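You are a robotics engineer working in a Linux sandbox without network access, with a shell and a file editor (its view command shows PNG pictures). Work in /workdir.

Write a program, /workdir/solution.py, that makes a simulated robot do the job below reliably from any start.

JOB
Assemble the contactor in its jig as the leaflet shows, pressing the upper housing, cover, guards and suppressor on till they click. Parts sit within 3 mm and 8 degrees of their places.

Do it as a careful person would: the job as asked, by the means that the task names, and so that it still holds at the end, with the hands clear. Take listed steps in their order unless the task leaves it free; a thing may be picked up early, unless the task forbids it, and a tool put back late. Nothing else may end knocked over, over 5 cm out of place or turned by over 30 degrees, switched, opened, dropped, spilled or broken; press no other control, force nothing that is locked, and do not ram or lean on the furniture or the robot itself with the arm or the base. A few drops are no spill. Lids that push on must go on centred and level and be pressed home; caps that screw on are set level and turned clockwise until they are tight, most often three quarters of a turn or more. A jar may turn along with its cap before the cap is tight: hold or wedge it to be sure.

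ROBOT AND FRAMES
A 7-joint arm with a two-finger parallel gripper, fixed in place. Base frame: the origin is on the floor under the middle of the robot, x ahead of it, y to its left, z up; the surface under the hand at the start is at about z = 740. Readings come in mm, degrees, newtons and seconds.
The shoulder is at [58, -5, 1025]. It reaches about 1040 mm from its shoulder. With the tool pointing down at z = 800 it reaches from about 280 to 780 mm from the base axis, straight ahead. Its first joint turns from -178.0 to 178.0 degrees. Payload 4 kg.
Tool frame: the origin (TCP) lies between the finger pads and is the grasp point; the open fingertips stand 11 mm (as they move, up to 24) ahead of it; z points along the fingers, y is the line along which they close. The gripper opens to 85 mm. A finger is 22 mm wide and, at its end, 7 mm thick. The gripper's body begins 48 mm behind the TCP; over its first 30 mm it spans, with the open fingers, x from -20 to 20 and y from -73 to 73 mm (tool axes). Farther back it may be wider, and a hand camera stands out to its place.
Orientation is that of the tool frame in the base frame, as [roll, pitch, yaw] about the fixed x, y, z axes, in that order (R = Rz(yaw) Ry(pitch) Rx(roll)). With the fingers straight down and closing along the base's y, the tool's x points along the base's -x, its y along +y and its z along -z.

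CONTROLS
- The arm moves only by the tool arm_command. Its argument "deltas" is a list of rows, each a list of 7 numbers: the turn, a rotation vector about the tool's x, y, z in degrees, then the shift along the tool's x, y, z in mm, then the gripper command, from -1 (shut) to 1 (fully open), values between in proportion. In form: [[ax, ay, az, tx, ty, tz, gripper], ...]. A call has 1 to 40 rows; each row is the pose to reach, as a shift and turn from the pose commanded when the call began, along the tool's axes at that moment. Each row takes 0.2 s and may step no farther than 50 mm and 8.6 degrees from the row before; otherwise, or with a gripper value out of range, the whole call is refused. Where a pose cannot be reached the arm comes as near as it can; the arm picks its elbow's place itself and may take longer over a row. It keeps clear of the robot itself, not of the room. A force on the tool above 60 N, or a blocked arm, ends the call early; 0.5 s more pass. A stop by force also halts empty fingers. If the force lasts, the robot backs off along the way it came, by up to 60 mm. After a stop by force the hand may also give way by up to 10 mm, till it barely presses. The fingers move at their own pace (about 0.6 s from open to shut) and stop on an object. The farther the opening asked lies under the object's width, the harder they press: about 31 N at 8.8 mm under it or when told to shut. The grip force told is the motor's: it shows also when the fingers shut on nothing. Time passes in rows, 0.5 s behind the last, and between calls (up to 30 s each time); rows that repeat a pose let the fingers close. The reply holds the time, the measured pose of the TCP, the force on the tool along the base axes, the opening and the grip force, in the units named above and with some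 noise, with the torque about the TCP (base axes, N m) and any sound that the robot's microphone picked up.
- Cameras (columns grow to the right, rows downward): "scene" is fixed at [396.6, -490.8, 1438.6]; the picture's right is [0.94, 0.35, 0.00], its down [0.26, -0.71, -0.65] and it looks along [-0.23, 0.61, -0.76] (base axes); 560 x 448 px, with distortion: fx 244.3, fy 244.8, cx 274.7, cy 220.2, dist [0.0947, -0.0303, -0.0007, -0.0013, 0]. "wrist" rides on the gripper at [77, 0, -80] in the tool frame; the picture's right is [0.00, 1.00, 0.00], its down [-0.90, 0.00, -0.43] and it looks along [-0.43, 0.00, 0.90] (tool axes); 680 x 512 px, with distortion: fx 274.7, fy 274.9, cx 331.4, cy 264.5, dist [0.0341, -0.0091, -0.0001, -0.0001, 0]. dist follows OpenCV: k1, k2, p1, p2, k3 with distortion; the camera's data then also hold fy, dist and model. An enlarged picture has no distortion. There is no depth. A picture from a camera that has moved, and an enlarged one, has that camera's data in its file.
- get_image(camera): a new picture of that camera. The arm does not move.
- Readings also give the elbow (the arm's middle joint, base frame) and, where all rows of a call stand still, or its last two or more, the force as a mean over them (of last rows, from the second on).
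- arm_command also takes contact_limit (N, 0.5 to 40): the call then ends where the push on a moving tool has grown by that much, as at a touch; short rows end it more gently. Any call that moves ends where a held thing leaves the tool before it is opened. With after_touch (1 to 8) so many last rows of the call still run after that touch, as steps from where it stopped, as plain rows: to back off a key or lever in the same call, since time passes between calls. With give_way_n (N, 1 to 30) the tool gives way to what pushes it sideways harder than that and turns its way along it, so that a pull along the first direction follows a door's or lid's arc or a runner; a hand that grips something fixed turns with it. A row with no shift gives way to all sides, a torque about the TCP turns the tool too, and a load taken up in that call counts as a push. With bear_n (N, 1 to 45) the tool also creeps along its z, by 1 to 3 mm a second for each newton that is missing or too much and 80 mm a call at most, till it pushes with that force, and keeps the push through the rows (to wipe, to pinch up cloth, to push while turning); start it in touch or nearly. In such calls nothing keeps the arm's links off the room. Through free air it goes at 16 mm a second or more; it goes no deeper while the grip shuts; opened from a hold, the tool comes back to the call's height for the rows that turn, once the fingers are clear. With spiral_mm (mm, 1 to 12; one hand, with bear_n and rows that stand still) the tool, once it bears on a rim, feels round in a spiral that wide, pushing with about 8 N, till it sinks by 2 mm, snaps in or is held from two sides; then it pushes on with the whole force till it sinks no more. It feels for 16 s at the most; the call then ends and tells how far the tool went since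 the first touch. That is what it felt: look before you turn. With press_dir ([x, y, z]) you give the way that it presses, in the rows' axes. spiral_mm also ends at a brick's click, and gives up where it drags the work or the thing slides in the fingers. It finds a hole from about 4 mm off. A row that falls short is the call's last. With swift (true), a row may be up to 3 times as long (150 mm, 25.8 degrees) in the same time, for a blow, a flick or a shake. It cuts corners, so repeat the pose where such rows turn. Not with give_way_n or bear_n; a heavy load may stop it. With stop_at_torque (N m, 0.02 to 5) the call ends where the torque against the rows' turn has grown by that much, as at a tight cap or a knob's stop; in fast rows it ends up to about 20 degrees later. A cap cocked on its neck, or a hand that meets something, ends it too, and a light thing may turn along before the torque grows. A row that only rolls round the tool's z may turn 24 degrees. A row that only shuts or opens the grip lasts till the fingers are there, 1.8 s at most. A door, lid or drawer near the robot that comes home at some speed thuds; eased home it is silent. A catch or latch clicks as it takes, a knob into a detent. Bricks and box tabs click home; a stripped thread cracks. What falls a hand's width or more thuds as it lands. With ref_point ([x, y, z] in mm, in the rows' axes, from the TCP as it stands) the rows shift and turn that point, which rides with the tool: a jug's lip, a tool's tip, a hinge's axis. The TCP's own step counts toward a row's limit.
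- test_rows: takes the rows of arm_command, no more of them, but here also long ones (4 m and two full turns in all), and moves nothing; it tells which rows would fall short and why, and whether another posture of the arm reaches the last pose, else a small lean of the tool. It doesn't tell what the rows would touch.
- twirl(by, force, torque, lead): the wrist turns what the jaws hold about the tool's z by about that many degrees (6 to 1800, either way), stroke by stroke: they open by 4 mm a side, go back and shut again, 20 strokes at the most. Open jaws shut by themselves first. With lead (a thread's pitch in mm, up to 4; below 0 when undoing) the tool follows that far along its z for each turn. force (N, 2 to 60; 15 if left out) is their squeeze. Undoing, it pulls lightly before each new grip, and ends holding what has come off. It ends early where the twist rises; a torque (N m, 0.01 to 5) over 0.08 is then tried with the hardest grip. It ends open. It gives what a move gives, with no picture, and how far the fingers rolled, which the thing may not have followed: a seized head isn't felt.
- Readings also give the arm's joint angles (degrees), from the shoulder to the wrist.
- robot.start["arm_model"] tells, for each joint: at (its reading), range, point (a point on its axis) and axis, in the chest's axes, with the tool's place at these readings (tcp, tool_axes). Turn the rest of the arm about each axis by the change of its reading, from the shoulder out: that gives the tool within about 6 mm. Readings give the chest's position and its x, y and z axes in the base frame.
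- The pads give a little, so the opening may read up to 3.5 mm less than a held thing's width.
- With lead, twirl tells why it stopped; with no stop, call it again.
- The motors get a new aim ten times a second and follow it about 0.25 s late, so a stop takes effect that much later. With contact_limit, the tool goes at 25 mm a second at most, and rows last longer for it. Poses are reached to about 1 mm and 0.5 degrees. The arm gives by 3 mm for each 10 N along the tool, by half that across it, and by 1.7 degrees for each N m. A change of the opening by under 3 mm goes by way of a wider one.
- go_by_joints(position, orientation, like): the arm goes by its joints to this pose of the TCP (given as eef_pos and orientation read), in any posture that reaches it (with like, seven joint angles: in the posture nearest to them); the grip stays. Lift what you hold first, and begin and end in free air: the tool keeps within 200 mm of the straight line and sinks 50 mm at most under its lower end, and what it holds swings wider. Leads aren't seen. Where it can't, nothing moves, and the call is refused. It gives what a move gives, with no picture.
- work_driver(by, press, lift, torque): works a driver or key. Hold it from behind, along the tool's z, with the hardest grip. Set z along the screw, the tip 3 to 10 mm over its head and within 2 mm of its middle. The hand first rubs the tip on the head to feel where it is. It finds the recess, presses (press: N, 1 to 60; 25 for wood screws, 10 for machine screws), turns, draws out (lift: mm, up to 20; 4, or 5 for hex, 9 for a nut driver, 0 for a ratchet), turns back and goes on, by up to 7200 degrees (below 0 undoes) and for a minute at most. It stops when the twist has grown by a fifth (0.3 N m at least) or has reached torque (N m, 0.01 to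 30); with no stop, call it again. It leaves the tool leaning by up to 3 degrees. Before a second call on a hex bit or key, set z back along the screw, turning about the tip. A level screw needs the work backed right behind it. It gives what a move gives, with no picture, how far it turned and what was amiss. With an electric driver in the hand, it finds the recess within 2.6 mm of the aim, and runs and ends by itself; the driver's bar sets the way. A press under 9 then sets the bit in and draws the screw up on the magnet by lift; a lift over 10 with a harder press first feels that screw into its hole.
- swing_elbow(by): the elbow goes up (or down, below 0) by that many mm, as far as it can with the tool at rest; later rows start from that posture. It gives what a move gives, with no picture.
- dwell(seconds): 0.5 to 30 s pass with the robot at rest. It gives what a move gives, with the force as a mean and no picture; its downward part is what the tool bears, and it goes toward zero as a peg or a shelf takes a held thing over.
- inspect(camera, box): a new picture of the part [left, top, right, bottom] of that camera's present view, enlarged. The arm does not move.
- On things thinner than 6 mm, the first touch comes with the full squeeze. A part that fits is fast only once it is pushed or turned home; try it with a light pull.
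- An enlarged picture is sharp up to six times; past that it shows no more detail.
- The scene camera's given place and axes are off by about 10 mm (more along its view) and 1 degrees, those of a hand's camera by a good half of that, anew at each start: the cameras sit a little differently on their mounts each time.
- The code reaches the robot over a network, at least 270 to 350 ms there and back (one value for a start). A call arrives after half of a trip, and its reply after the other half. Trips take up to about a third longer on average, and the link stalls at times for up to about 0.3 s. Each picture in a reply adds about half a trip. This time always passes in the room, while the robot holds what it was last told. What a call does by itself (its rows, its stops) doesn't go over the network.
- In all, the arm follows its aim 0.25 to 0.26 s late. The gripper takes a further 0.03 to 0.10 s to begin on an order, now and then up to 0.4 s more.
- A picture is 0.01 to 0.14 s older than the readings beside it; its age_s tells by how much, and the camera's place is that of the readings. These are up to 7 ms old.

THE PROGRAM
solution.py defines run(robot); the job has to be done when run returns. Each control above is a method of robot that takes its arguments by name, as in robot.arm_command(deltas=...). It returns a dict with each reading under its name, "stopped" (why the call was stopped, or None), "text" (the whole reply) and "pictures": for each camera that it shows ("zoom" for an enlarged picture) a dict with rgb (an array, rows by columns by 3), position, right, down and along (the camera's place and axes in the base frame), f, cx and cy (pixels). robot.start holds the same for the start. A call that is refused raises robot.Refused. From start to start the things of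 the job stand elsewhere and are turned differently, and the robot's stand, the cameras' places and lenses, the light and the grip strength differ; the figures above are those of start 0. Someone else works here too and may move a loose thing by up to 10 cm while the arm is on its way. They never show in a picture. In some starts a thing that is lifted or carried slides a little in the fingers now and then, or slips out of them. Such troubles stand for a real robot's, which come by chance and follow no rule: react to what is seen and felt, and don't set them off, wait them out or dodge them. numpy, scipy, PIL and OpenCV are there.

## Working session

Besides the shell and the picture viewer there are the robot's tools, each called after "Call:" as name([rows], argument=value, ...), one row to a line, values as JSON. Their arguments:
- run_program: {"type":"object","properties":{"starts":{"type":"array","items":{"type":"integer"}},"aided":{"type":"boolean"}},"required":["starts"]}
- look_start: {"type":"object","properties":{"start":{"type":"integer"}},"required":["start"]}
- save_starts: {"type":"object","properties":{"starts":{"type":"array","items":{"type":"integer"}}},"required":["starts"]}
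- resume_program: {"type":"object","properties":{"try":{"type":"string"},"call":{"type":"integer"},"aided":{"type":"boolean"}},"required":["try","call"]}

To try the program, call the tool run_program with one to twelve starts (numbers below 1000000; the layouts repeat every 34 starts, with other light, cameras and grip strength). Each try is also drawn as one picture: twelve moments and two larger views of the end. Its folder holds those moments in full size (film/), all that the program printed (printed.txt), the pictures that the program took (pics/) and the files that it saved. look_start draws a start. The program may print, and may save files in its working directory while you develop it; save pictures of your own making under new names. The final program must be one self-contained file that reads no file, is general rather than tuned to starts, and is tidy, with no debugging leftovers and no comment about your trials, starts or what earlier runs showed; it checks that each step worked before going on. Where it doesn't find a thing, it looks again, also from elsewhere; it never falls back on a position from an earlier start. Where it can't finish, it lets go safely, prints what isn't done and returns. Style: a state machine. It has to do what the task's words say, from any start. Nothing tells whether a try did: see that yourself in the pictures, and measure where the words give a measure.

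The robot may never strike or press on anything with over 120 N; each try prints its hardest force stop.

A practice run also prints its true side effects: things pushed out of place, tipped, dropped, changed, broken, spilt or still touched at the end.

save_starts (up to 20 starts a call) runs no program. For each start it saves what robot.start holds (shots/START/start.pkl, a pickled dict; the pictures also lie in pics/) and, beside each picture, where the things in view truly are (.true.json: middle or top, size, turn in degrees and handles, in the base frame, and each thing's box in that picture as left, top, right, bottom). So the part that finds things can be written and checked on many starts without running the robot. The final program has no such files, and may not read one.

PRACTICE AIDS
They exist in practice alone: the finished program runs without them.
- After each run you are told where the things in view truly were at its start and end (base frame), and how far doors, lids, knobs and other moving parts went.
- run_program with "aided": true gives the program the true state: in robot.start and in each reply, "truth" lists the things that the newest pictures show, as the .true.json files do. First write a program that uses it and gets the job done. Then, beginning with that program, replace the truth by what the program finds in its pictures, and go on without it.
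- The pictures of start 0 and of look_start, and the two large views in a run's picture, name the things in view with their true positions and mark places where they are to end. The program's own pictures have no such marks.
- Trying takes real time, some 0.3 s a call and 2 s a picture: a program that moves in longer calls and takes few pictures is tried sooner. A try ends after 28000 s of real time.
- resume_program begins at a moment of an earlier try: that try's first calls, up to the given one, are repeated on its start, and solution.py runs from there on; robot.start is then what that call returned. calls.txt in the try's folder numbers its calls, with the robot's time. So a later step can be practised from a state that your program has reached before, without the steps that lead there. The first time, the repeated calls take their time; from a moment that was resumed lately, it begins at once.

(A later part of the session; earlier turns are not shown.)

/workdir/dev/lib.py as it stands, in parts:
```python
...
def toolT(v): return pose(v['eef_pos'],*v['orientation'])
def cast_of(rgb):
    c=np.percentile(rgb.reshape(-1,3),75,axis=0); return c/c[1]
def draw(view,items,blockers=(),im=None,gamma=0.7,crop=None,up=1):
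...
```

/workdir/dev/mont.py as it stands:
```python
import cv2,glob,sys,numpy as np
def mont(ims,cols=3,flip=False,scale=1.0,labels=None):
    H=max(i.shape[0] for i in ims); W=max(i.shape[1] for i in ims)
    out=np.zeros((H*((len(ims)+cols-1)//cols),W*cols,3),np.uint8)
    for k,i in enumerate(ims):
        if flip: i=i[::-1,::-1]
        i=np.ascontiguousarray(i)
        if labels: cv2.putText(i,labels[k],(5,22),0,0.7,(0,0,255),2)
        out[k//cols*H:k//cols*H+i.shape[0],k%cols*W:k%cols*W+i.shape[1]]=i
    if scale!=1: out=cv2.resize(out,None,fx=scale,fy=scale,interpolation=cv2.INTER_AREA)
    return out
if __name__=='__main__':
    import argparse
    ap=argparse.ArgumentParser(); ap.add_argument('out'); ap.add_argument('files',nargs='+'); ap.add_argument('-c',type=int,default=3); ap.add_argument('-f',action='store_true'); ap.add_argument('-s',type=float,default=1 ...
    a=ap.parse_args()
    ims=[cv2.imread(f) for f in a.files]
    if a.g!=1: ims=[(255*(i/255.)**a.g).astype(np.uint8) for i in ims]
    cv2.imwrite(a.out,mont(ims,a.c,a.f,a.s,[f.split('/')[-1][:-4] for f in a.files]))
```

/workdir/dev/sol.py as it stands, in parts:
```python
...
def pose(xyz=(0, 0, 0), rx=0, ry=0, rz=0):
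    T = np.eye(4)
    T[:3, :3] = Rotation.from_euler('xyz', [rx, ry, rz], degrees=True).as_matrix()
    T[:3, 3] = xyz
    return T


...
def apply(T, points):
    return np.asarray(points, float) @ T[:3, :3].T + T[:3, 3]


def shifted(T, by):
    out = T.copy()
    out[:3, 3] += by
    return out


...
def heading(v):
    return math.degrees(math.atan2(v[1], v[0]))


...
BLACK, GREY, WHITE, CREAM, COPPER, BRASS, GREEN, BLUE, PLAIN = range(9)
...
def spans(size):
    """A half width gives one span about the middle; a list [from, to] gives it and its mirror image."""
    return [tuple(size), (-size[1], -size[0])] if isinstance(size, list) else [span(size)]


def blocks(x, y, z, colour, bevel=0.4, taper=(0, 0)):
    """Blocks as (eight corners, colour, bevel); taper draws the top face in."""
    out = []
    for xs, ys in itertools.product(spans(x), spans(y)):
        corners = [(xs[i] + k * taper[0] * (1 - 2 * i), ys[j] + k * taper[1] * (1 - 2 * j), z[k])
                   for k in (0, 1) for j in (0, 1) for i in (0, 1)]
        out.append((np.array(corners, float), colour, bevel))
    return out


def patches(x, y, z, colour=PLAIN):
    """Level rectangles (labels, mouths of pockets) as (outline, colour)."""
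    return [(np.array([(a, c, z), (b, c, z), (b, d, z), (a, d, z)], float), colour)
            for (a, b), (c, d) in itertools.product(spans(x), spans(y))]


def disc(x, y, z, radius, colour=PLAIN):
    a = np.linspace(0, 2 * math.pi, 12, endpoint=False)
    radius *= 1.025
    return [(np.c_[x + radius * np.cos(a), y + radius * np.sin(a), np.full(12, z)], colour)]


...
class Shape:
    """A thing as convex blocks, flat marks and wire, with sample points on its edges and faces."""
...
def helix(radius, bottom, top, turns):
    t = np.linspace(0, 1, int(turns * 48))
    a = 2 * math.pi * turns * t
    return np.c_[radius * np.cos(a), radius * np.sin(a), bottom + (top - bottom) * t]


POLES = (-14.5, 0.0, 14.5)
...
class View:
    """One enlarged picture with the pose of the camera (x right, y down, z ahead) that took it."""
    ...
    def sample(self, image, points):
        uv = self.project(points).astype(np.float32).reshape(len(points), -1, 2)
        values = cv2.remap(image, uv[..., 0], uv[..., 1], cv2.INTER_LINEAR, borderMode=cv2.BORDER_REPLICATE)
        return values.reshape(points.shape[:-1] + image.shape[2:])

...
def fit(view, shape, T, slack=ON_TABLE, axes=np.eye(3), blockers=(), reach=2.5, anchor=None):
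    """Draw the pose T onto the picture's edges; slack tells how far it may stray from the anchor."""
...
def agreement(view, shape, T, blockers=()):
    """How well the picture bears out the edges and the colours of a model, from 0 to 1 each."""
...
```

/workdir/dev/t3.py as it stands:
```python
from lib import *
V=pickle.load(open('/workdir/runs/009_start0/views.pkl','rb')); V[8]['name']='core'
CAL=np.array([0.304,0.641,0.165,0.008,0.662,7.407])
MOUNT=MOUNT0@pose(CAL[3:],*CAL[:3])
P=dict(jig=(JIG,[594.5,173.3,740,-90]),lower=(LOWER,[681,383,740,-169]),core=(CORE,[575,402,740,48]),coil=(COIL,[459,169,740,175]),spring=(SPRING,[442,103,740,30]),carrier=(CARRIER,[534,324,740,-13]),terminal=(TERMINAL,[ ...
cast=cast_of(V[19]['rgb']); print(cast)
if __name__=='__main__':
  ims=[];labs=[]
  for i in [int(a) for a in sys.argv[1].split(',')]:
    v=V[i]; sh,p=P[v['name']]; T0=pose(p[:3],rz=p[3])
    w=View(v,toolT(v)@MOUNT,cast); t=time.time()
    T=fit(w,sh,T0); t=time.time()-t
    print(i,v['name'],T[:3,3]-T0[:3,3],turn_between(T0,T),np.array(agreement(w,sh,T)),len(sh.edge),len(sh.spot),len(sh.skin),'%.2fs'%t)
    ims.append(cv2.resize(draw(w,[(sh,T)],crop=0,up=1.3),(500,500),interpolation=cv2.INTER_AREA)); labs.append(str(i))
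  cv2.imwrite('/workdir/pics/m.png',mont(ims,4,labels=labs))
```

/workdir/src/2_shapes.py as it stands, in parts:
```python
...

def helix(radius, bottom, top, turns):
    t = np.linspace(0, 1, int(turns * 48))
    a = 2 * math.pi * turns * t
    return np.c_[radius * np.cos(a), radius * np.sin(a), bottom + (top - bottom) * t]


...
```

View /workdir/pics/m.png

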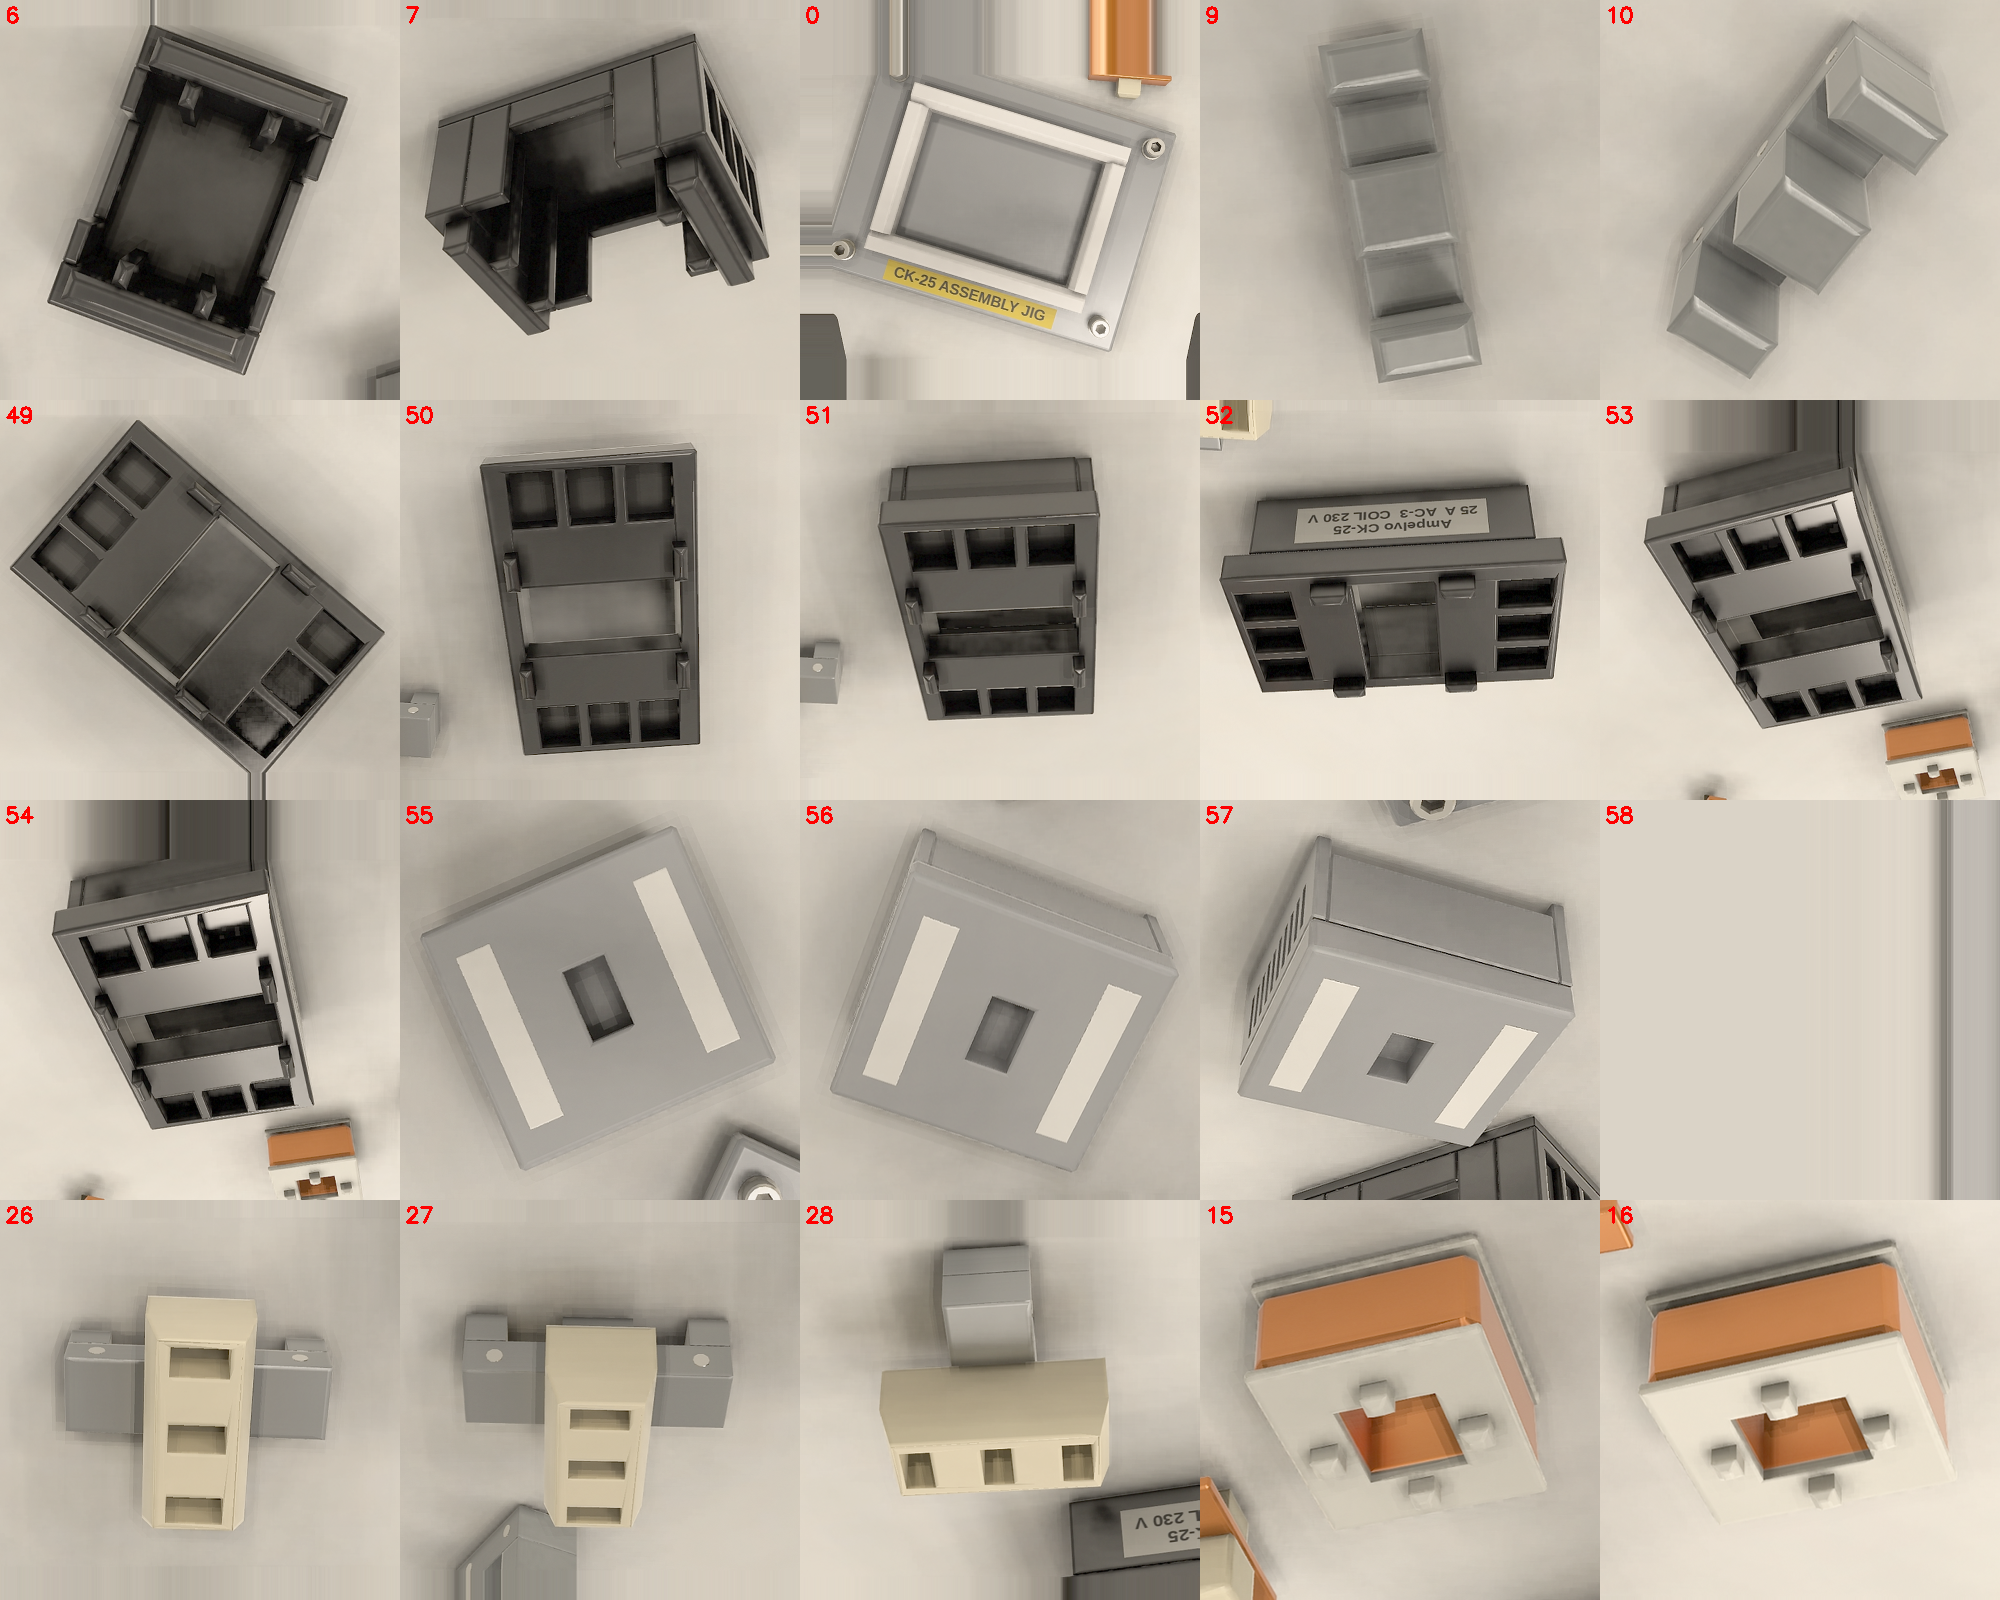

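```bash
cd /workdir && python3 - <<'E'
import re
s=open('src/2_shapes.py').read()
old=s[s.index('def blocks('):s.index('def patches(')]
new='''def blocks(x, y, z, colour, bevel=0.4, taper=(0, 0), funnel=False):
    """Blocks as (eight corners, colour, bevel). taper draws the top face in; funnel: on the inner side only."""
    def drawn_in(ends, by):
        inner = [not funnel or abs(end) < abs(other) for end, other in (ends, ends[::-1])]
        return ends, (ends[0] + by * inner[0], ends[1] - by * inner[1])

    out = []
    for xs, ys in itertools.product(spans(x), spans(y)):
        levels = zip(drawn_in(xs, taper[0]), drawn_in(ys, taper[1]), z)
        out.append((np.array([(a, b, c) for xs, ys, c in levels for b in ys for a in xs], float), colour, bevel))
    return out


'''
s=s.replace(old,new)
s=s[:s.index('POLES =')]+'''POLES = (-15.0, 0.0, 15.0)

JIG = Shape(blocks(65, 49.5, (0, 10), GREY, 0.8) + blocks(46.5, [27.5, 35.5], (10, 17), WHITE, 0)
            + blocks(46.5, [27.5, 35.5], (17, 20), WHITE, 0, (0, 3), True)
            + blocks([38.5, 46.5], 27.5, (10, 17), WHITE, 0)
            + blocks([38.5, 46.5], 27.5, (17, 20), WHITE, 0, (3, 0), True),
            patches(38, (-47.3, -38.3), 10, BRASS))
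LOWER = Shape(blocks(38, 27, (0, 3), BLACK) + blocks([26.5, 38], 27, (3, 34), BLACK)
              + blocks([15, 26.5], [23.5, 27], (3, 34), BLACK) + blocks(15, [23.5, 27], (3, 12.5), BLACK)
              + blocks([26.5, 34], 23, (34, 46), BLACK, 2) + blocks([19.5, 26.5], [8.5, 12.5], (3, 44), BLACK, 1.5))
CORE = Shape(blocks(26, 8, (0, 10), GREY, 0.2) + blocks([18, 26], 8, (10, 29), GREY, 0.1)
             + blocks(7, 8, (10, 29), GREY, 0.1) + blocks([18, 26], 8, (29, 30), GREY, 0, (1.1, 1.2))
             + blocks(7, 8, (29, 30), GREY, 0, (1.1, 1.2)))
COIL = Shape(blocks(17, 19, (0, 2), WHITE) + blocks(16, 18, (2, 17), COPPER, 1) + blocks(17, 19, (17, 19), WHITE)
             + blocks([9, 13.4], 2, (19, 22.8), WHITE, 1) + blocks(2, [9.2, 13.4], (19, 22.8), WHITE, 1),
             patches(7.5, 8.5, 19))
SPRING = Shape(blocks(15.5, 5, (0, 14), PLAIN) + blocks(5, 15.5, (0, 14), PLAIN)
               + blocks(11.7, 11.7, (0, 14), PLAIN), wire=(helix(14.5, 0.8, 13.2, 3.5), 0.8), see_through=True)
CARRIER = Shape(blocks([18, 26], 8, (0, 8), GREY) + blocks(7, 8, (0, 8), GREY) + blocks(26, 8, (8, 16), GREY)
                + blocks(10, 21, (16, 24), CREAM, 0) + blocks(10, 21, (24, 33), CREAM, 0, (2.3, 2)),
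                [m for y in POLES for m in patches(5.3, (y - 2.8, y + 2.8), 33)])
UPPER = Shape(blocks(38, 27, (0, 21), BLACK) + blocks(45, 27, (21, 30), BLACK, 0.7)
              + blocks([12, 22], [20, 24], (30, 36), BLACK, 1.3),
              [m for y in POLES for m in patches([27.6, 42.4], (y - 5.9, y + 5.9), 30)] + patches(10.8, 21.8, 30))
TERMINAL = Shape(blocks((1, 15), 5.5, (0, 16), BRASS, 0.4) + blocks((-15, 1), 4, (6, 8.5), COPPER),
                 disc(8, 0, 16, 4) + disc(-11.7, 0, 9, 2.7))
BRIDGE = Shape(blocks(5, 2.5, (0, 8), CREAM, 0.6) + blocks(18, 4, (8, 10.4), COPPER)
               + blocks(6, 4, (10.4, 22), CREAM, 0.9))
COVER = Shape(blocks(25, [24.3, 27], (0, 22), GREY) + blocks([22, 25], 24.3, (4, 22), GREY)
              + blocks(25, 27, (22, 30), GREY, 0.8),
              patches(18, [15, 22], 30, WHITE) + patches(7.3, 4.3, 30))
GUARD = Shape(blocks(9.5, [23, 27], (0, 15), GREEN, 0.6) + blocks(9.5, [6.3, 8.7], (2, 15), GREEN)
              + blocks(9.5, 27, (15, 19), GREEN, 0.7), [m for y in POLES for m in disc(0, y, 19, 3.3)])
SUPPRESSOR = Shape(blocks(7, 4, (0, 5), PLAIN) + blocks(14, 9, (5, 20), BLUE, 1), disc(0, 0, 20.2, 2))
'''
open('src/2_shapes.py','w').write(s)
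E
cd dev && python3 tune.py jig,terminal,guard,carrier && cat > t5.py <<'E'
from t3 import *
from scipy.optimize import minimize
import sol
vs=[View(v,toolT(v)@MOUNT,cast) for v in V if v['name']=='spring']
def mk(r,b,t,turns,ph,hand,wr):
    h=helix(r,b,t,turns); h[:,1]*=hand; h=apply(pose(rz=ph),h)
    sh=Shape(blocks(15,15,(0,14),PLAIN),wire=(h,wr),see_through=True); return sh
T0=pose([442,103,740],rz=30)
T0=fit(vs[0],SPRING,T0); print(T0[:3,3])
res=[]
for hand in (1,-1):
  for turns in (3,3.5,4,4.5,5):
    sh=mk(14.5,.8,13.2,turns,0,hand,.8)
    for ph in range(0,360,30):
        T=T0@pose(rz=ph); res.append((np.mean([agreement(w,sh,T)[0] for w in vs[1:]]),hand,turns,ph))
res.sort(reverse=True); print(res[:6])
_,hand,turns,ph=res[0]
def f(x):
    sh=mk(x[0],x[1],x[2],x[3],x[4]*30,hand,x[5]); return -np.mean([agreement(w,sh,shifted(T0,[x[6],x[7],0]))[0] for w in vs])
x0=np.array([14.5,.8,13.2,turns,ph/30,.8,0,0])
r=minimize(f,x0,method='Nelder-Mead',options=dict(maxfev=250,initial_simplex=np.r_[x0[None],x0+np.diag([.3,.6,.6,.15,.6,.15,.3,.3])])); print(r.x,r.fun)
x=r.x; sh=mk(x[0],x[1],x[2],x[3],x[4]*30,hand,x[5])
cv2.imwrite('/workdir/pics/m.png',mont([cv2.resize(draw(w,[(sh,shifted(T0,[x[6],x[7],0]))],crop=0,up=1.5),(500,500)) for w in vs[:6]],3))
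E
python3 t5.py
```

```text
[1.06 1.   0.9 ]
jig 6
  pose [0.44 0.19 0.  ]
  xm 38.0>38.0(0.2)  x 38.5>38.5(0.1)  x 41.5>40.9(0.1)  x 46.5>46.5(0.1)  x 65.0>64.7(0.1)  y 27.5>27.5(0.1)  y 30.5>29.7(0.1)  y 35.5>35.6(0.1)  ym 38.3>38.5(0.1)  ym 47.3>47.5(0.1)  y 49.5>49.4(0.1)  z 0.0>-1.0(0.2)  z 10.0>10.4(0.1)  zm 10.0>10.0(0.2)  z 17.0>17.2(0.1)  z 20.0>19.7(0.1)
terminal 6
  pose [0.12 0.39 0.  ]
  x -15.0>-15.1(0.2)  x 1.0>0.7(0.2)  x 15.0>14.8(0.1)  y 4.0>3.9(0.1)  y 5.5>5.5(0.1)  z 0.0>1.1(0.2)  z 6.0>6.4(0.2)  z 8.5>9.0(0.2)  zm 9.0>9.4(0.2)  z 16.0>17.0(0.2)  zm 16.0>17.3(0.2)
guard 4
  pose [ 0.08 -0.55  0.  ]
  x 9.5>9.4(0.1)  y 6.3>6.0(0.3)  y 8.7>8.7(0.3)  y 23.0>23.1(0.3)  y 27.0>26.9(0.1)  z 0.0>0.1(0.3)  z 2.0>2.2(0.4)  z 15.0>15.2(0.3)  z 19.0>19.4(0.2)  zm 19.0>19.3(0.2)
carrier 6
  pose [0.68 0.17 0.  ]
  xm 5.3>5.3(0.1)  x 7.0>7.0(0.6)  x 7.7>7.7(0.1)  x 10.0>9.9(0.2)  x 18.0>18.0(0.3)  x 26.0>26.0(0.1)  ym 2.8>2.8(0.1)  y 8.0>8.0(0.1)  ym 12.2>12.2(0.1)  ym 17.8>17.8(0.1)  y 19.0>19.0(0.2)  y 21.0>21.2(0.1)  z 0.0>1.0(0.2)  z 8.0>8.0(0.3)  z 16.0>16.3(0.2)  z 33.0>33.0(0.2)  zm 33.0>33.1(0.1)
[1.06 1.   0.9 ]
[442.34 103.46 740.04]
[(np.float64(0.6104073675454055), 1, 3.5, 330), (np.float64(0.6068278739411734), 1, 3.5, 0), (np.float64(0.6056229297379139), 1, 5, 150), (np.float64(0.6014592155162581), 1, 5, 120), (np.float64(0.6013150914339229), 1, 4, 180), (np.float64(0.601097319701276), 1, 4, 150)]
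[14.57  0.98 13.14  3.46 11.24  0.73  0.03  0.01] -0.6201230229314166
```

View /workdir/pics/m.png

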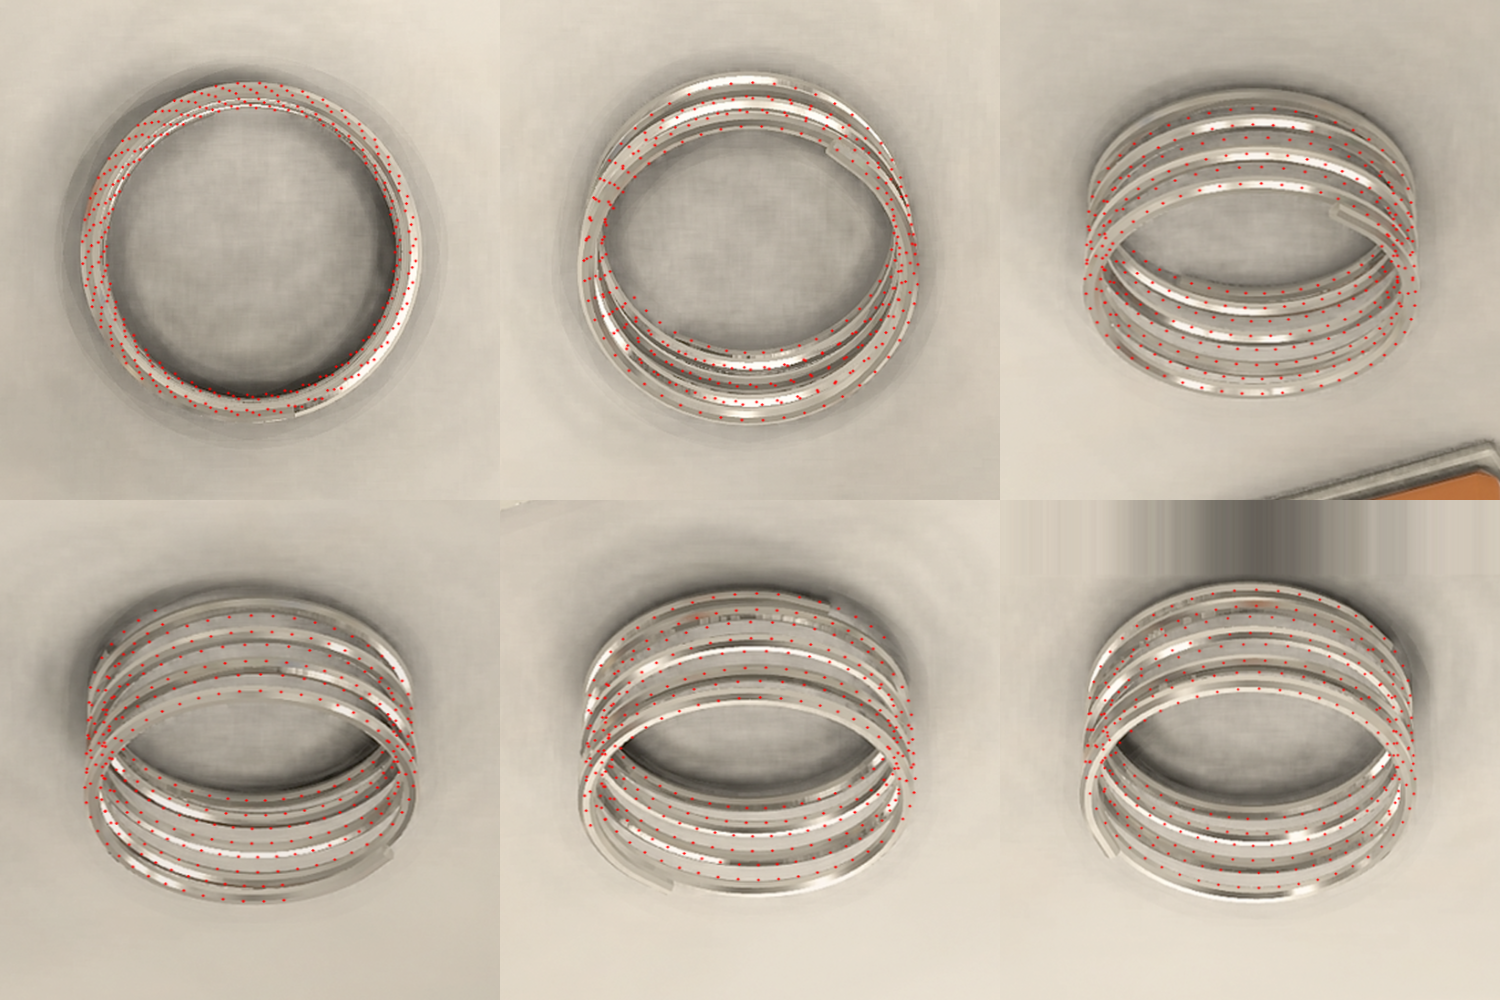

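```bash
cd /workdir/dev && cat > t5.py <<'E'
from t3 import *
vs=[View(v,toolT(v)@MOUNT,cast) for v in V if v['name']=='spring']
T0=pose([442.35,103.46,740],rz=30)
# unroll the cylinder r=14.6 as seen from each view (near half only)
ims=[]
for w in vs[2:6]:
    a=np.radians(np.arange(0,360,.25)); z=np.arange(18,-4,-.1)
    Pn=np.stack([14.6*np.cos(a)[None]+0*z[:,None],14.6*np.sin(a)[None]+0*z[:,None],z[:,None]+0*a[None]],-1)
    im=w.sample(w.rgb,apply(T0,Pn))[...,::-1].copy(); im=np.clip((im.astype(float)-60)*1.5,0,255).astype(np.uint8)
    e=apply(inv(T0),w.eye); cv2.circle(im,(int(heading(e)%360*4),8),6,(0,0,255),-1)
    for zz in (0,7,14): im[int((18-zz)*10),::6]=(0,0,255)
    for aa in range(0,360,30): cv2.putText(im,str(aa),(aa*4,215),0,.4,(255,0,0))
    ims.append(im)
cv2.imwrite('/workdir/pics/m.png',np.vstack(ims))
E
python3 t5.py
```

```text
[1.06 1.   0.9 ]
```

View /workdir/pics/m.png

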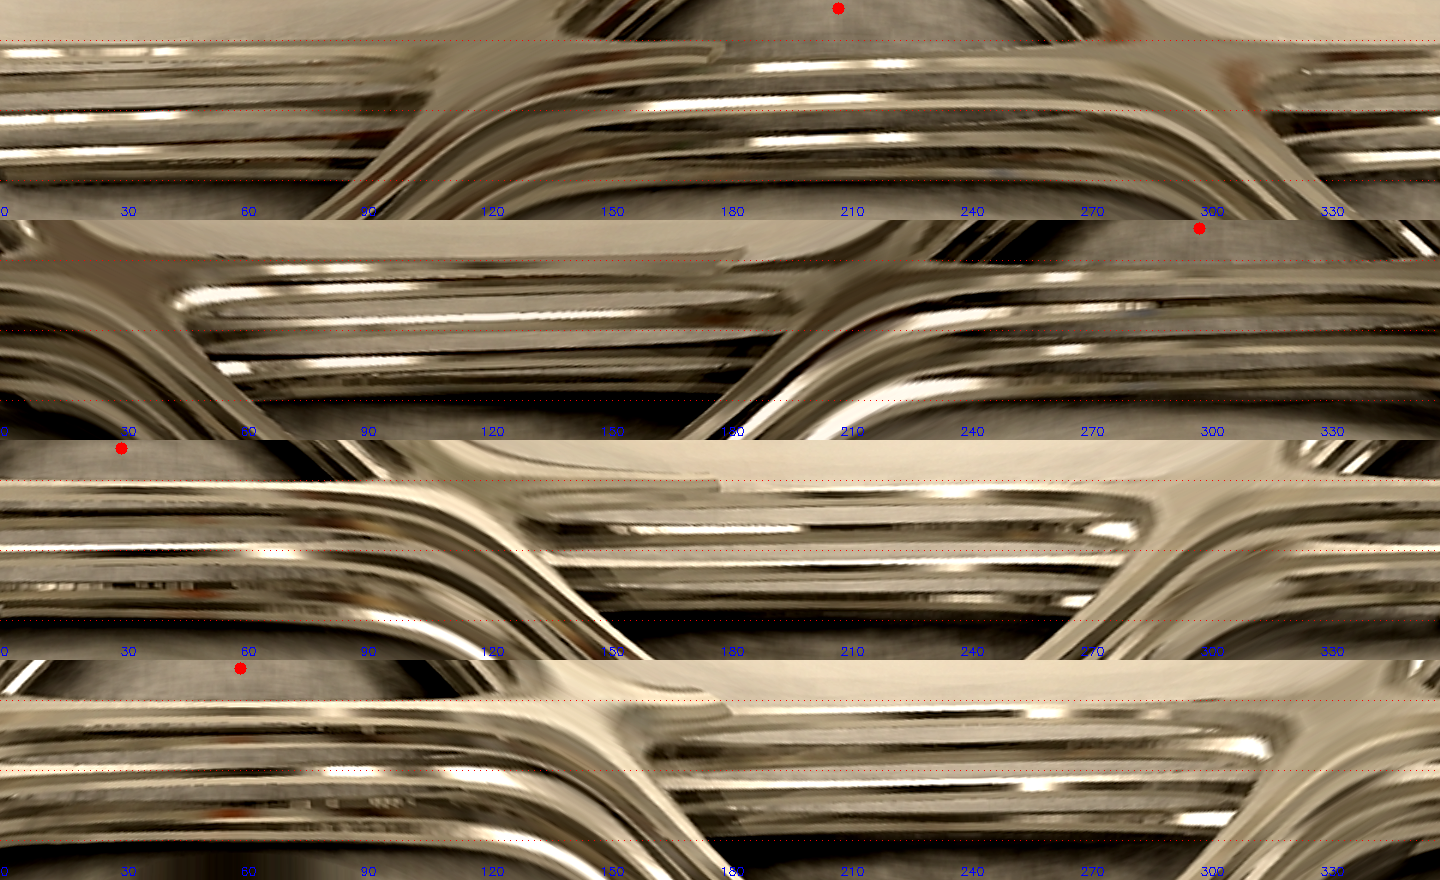

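```bash
cd /workdir && python3 - <<'E'
s=open('src/2_shapes.py').read()
old=s[s.index('def helix('):s.index('POLES =')]
new='''def helix(radius, bottom, top, turns, pitch):
    """The middle line of a spring's wire; the turns at its ends lie flat."""
    t = np.linspace(0, turns, int(turns * 36))
    z = np.clip((bottom + top) / 2 + pitch * (t - turns / 2), bottom, top)
    return np.c_[radius * np.cos(2 * math.pi * t), radius * np.sin(2 * math.pi * t), z]


'''
s=s.replace(old,new)
s=s.replace("wire=(helix(14.5, 0.8, 13.2, 3.5), 0.8)","wire=(helix(14.6, 0.9, 13.1, 4.5, 3.7), 0.8)")
s=s.replace("""TERMINAL = Shape(blocks((1, 15), 5.5, (0, 16), BRASS, 0.4) + blocks((-15, 1), 4, (6, 8.5), COPPER),
                 disc(8, 0, 16, 4) + disc(-11.7, 0, 9, 2.7))""","""TERMINAL = Shape(blocks((2, 14), 4.5, (0, 1), BRASS, 0, (-1, -1)) + blocks((1, 15), 5.5, (1, 17), BRASS, 0.3)
                 + blocks((-15, 1), 4, (6.3, 9), COPPER), disc(8, 0, 17.3, 4) + disc(-11.7, 0, 9.4, 2.7))""")
s=s.replace("(17, 20), WHITE, 0, (0, 3), True","(17, 20), WHITE, 0, (0, 2.4), True").replace("(17, 20), WHITE, 0, (3, 0), True","(17, 20), WHITE, 0, (2.4, 0), True").replace("(-47.3, -38.3)","(-47.5, -38.5)")
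s=s.replace("blocks(65, 49.5, (0, 10), GREY, 0.8)","blocks(65, 49.6, (0, 10), GREY, 0.6)")
s=s.replace("CARRIER = Shape(blocks([18, 26], 8, (0, 8), GREY) + blocks(7, 8, (0, 8), GREY) + blocks(26, 8, (8, 16), GREY)","CARRIER = Shape(blocks([18, 26], 8, (0, 8), GREY, 0.8) + blocks(7, 8, (0, 8), GREY, 0.8) + blocks(26, 8, (8, 16), GREY)")
open('src/2_shapes.py','w').write(s)
E
cd dev && python3 tune.py terminal,jig && cat > t6.py <<'E'
from lib import *
from scipy.optimize import least_squares
def load(s): return pickle.load(open(f'/workdir/runs/011_start{s}/views.pkl','rb'))
V=load(0); ims=[]
for s in (0,1,5,6,9,10):
    V=load(s); ims.append(V[0]['rgb'][...,::-1]); print(s,cast_of(V[0]['rgb']),cast_of(V[12]['rgb']),V[0]['f'])
cv2.imwrite('/workdir/pics/m.png',mont(ims,3))
E
python3 t6.py
```

```text
[1.06 1.   0.9 ]
terminal 6
  pose [0.11 0.33 0.  ]
  x -15.0>-15.0(0.2)  x 1.0>0.8(0.1)  x 15.0>14.8(0.1)  y 4.0>3.8(0.1)  y 5.5>5.5(0.1)  z 1.0>1.2(0.2)  z 6.3>6.4(0.2)  z 9.0>9.2(0.2)  zm 9.4>9.4(0.2)  z 17.0>16.9(0.2)  zm 17.3>17.7(0.2)
jig 6
  pose [ 0.39  0.23 -0.  ]
  xm 38.0>38.0(0.2)  x 38.5>38.5(0.1)  x 40.9>40.9(0.1)  x 46.5>46.5(0.1)  x 65.0>64.7(0.1)  y 27.5>27.4(0.1)  y 29.9>29.7(0.1)  y 35.5>35.6(0.1)  ym 38.5>38.5(0.1)  ym 47.5>47.4(0.1)  y 49.6>49.6(0.1)  z 0.0>-0.4(0.2)  z 10.0>10.1(0.1)  zm 10.0>9.9(0.2)  z 17.0>17.2(0.1)  z 20.0>19.6(0.1)
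0 [1.07 1.   0.89] [1.07 1.   0.89] 342.0
1 [0.97 1.   0.96] [0.97 1.   0.97] 342.0
5 [1.03 1.   0.98] [1.02 1.   0.99] 342.0
6 [1.02 1.   0.97] [1.02 1.   0.98] 342.0
9 [1.01 1.   1.  ] [0.99 1.   1.01] 342.0
10 [1.03 1.   0.97] [1.03 1.   0.97] 342.0
```

View /workdir/pics/m.png

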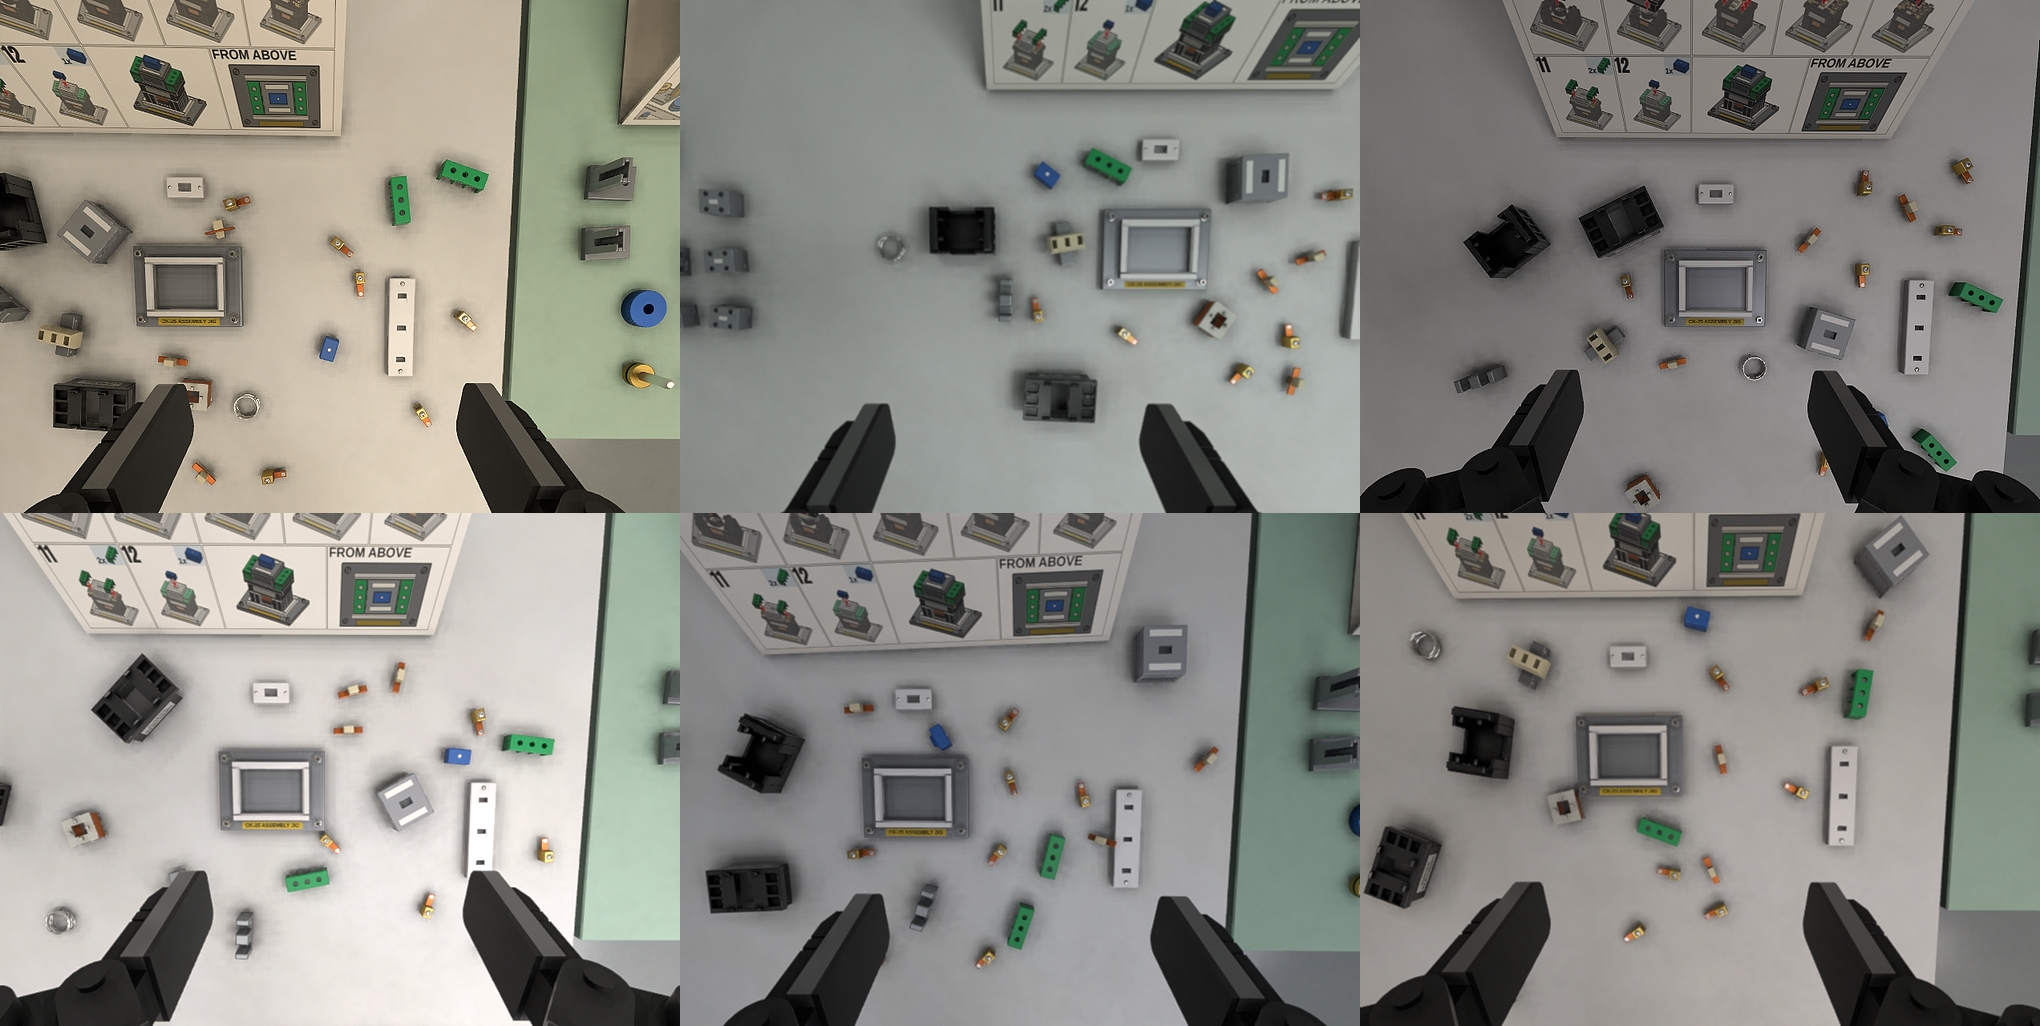

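```bash
cd /workdir && python3 - <<'E'
import pickle,json,numpy as np,glob
names={}
for s in list(range(0,20)):
    for f in glob.glob(f'shots/{s}/pics/*.true.json'):
        for t in json.load(open(f))['things']:
            names.setdefault(t['name'],{})[(s,tuple(t['centre']))]=t
for s in (0,1,5,6,9,10):
    for v in pickle.load(open(f'runs/011_start{s}/views.pkl','rb')):
        for t in v.get('truth') or []: names.setdefault(t['name'],{})[(s,tuple(t['centre']))]=t
for n,d in names.items():
    tl=[(k[0],t['tilt'],t['foot_top_z']) for k,t in d.items() if t.get('tilt',0)>2 or t['foot_top_z'][0]>741]
    print(n,len(d),list(d.values())[0].get('size'),tl[:14])
    if 'leaf' in n or 'jig' in n or 'rack' in n or 'guide' in n or len(d)<10:
        print('    ',[(k[0],t['centre'],t.get('yaw')) for k,t in d.items()][:12])
E
```

```text
lower housing 20 [76.0, 54.0, 46.0] []
magnet core 20 [52.0, 16.0, 30.0] []
copper coil 20 [34.0, 38.0, 23.0] []
return spring 20 [32.0, 32.0, 14.0] []
contact carrier 20 [52.0, 42.0, 33.0] []
brass terminal 120 [30.0, 11.0, 17.0] []
contact bridge 59 [36.0, 8.0, 22.0] [(0, 90, [740.0, 748.0]), (7, 90, [740.0, 748.0]), (9, 29, [733.0, 770.0])]
upper housing 20 [90.0, 54.0, 36.0] []
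arc cover 20 [50.0, 54.0, 30.0] []
finger guard 2 [19.0, 54.0, 19.0] []
     [(10, [718.0, -207.0, 749.0], 82.0), (19, [654.0, -264.0, 749.0], -119.0)]
```

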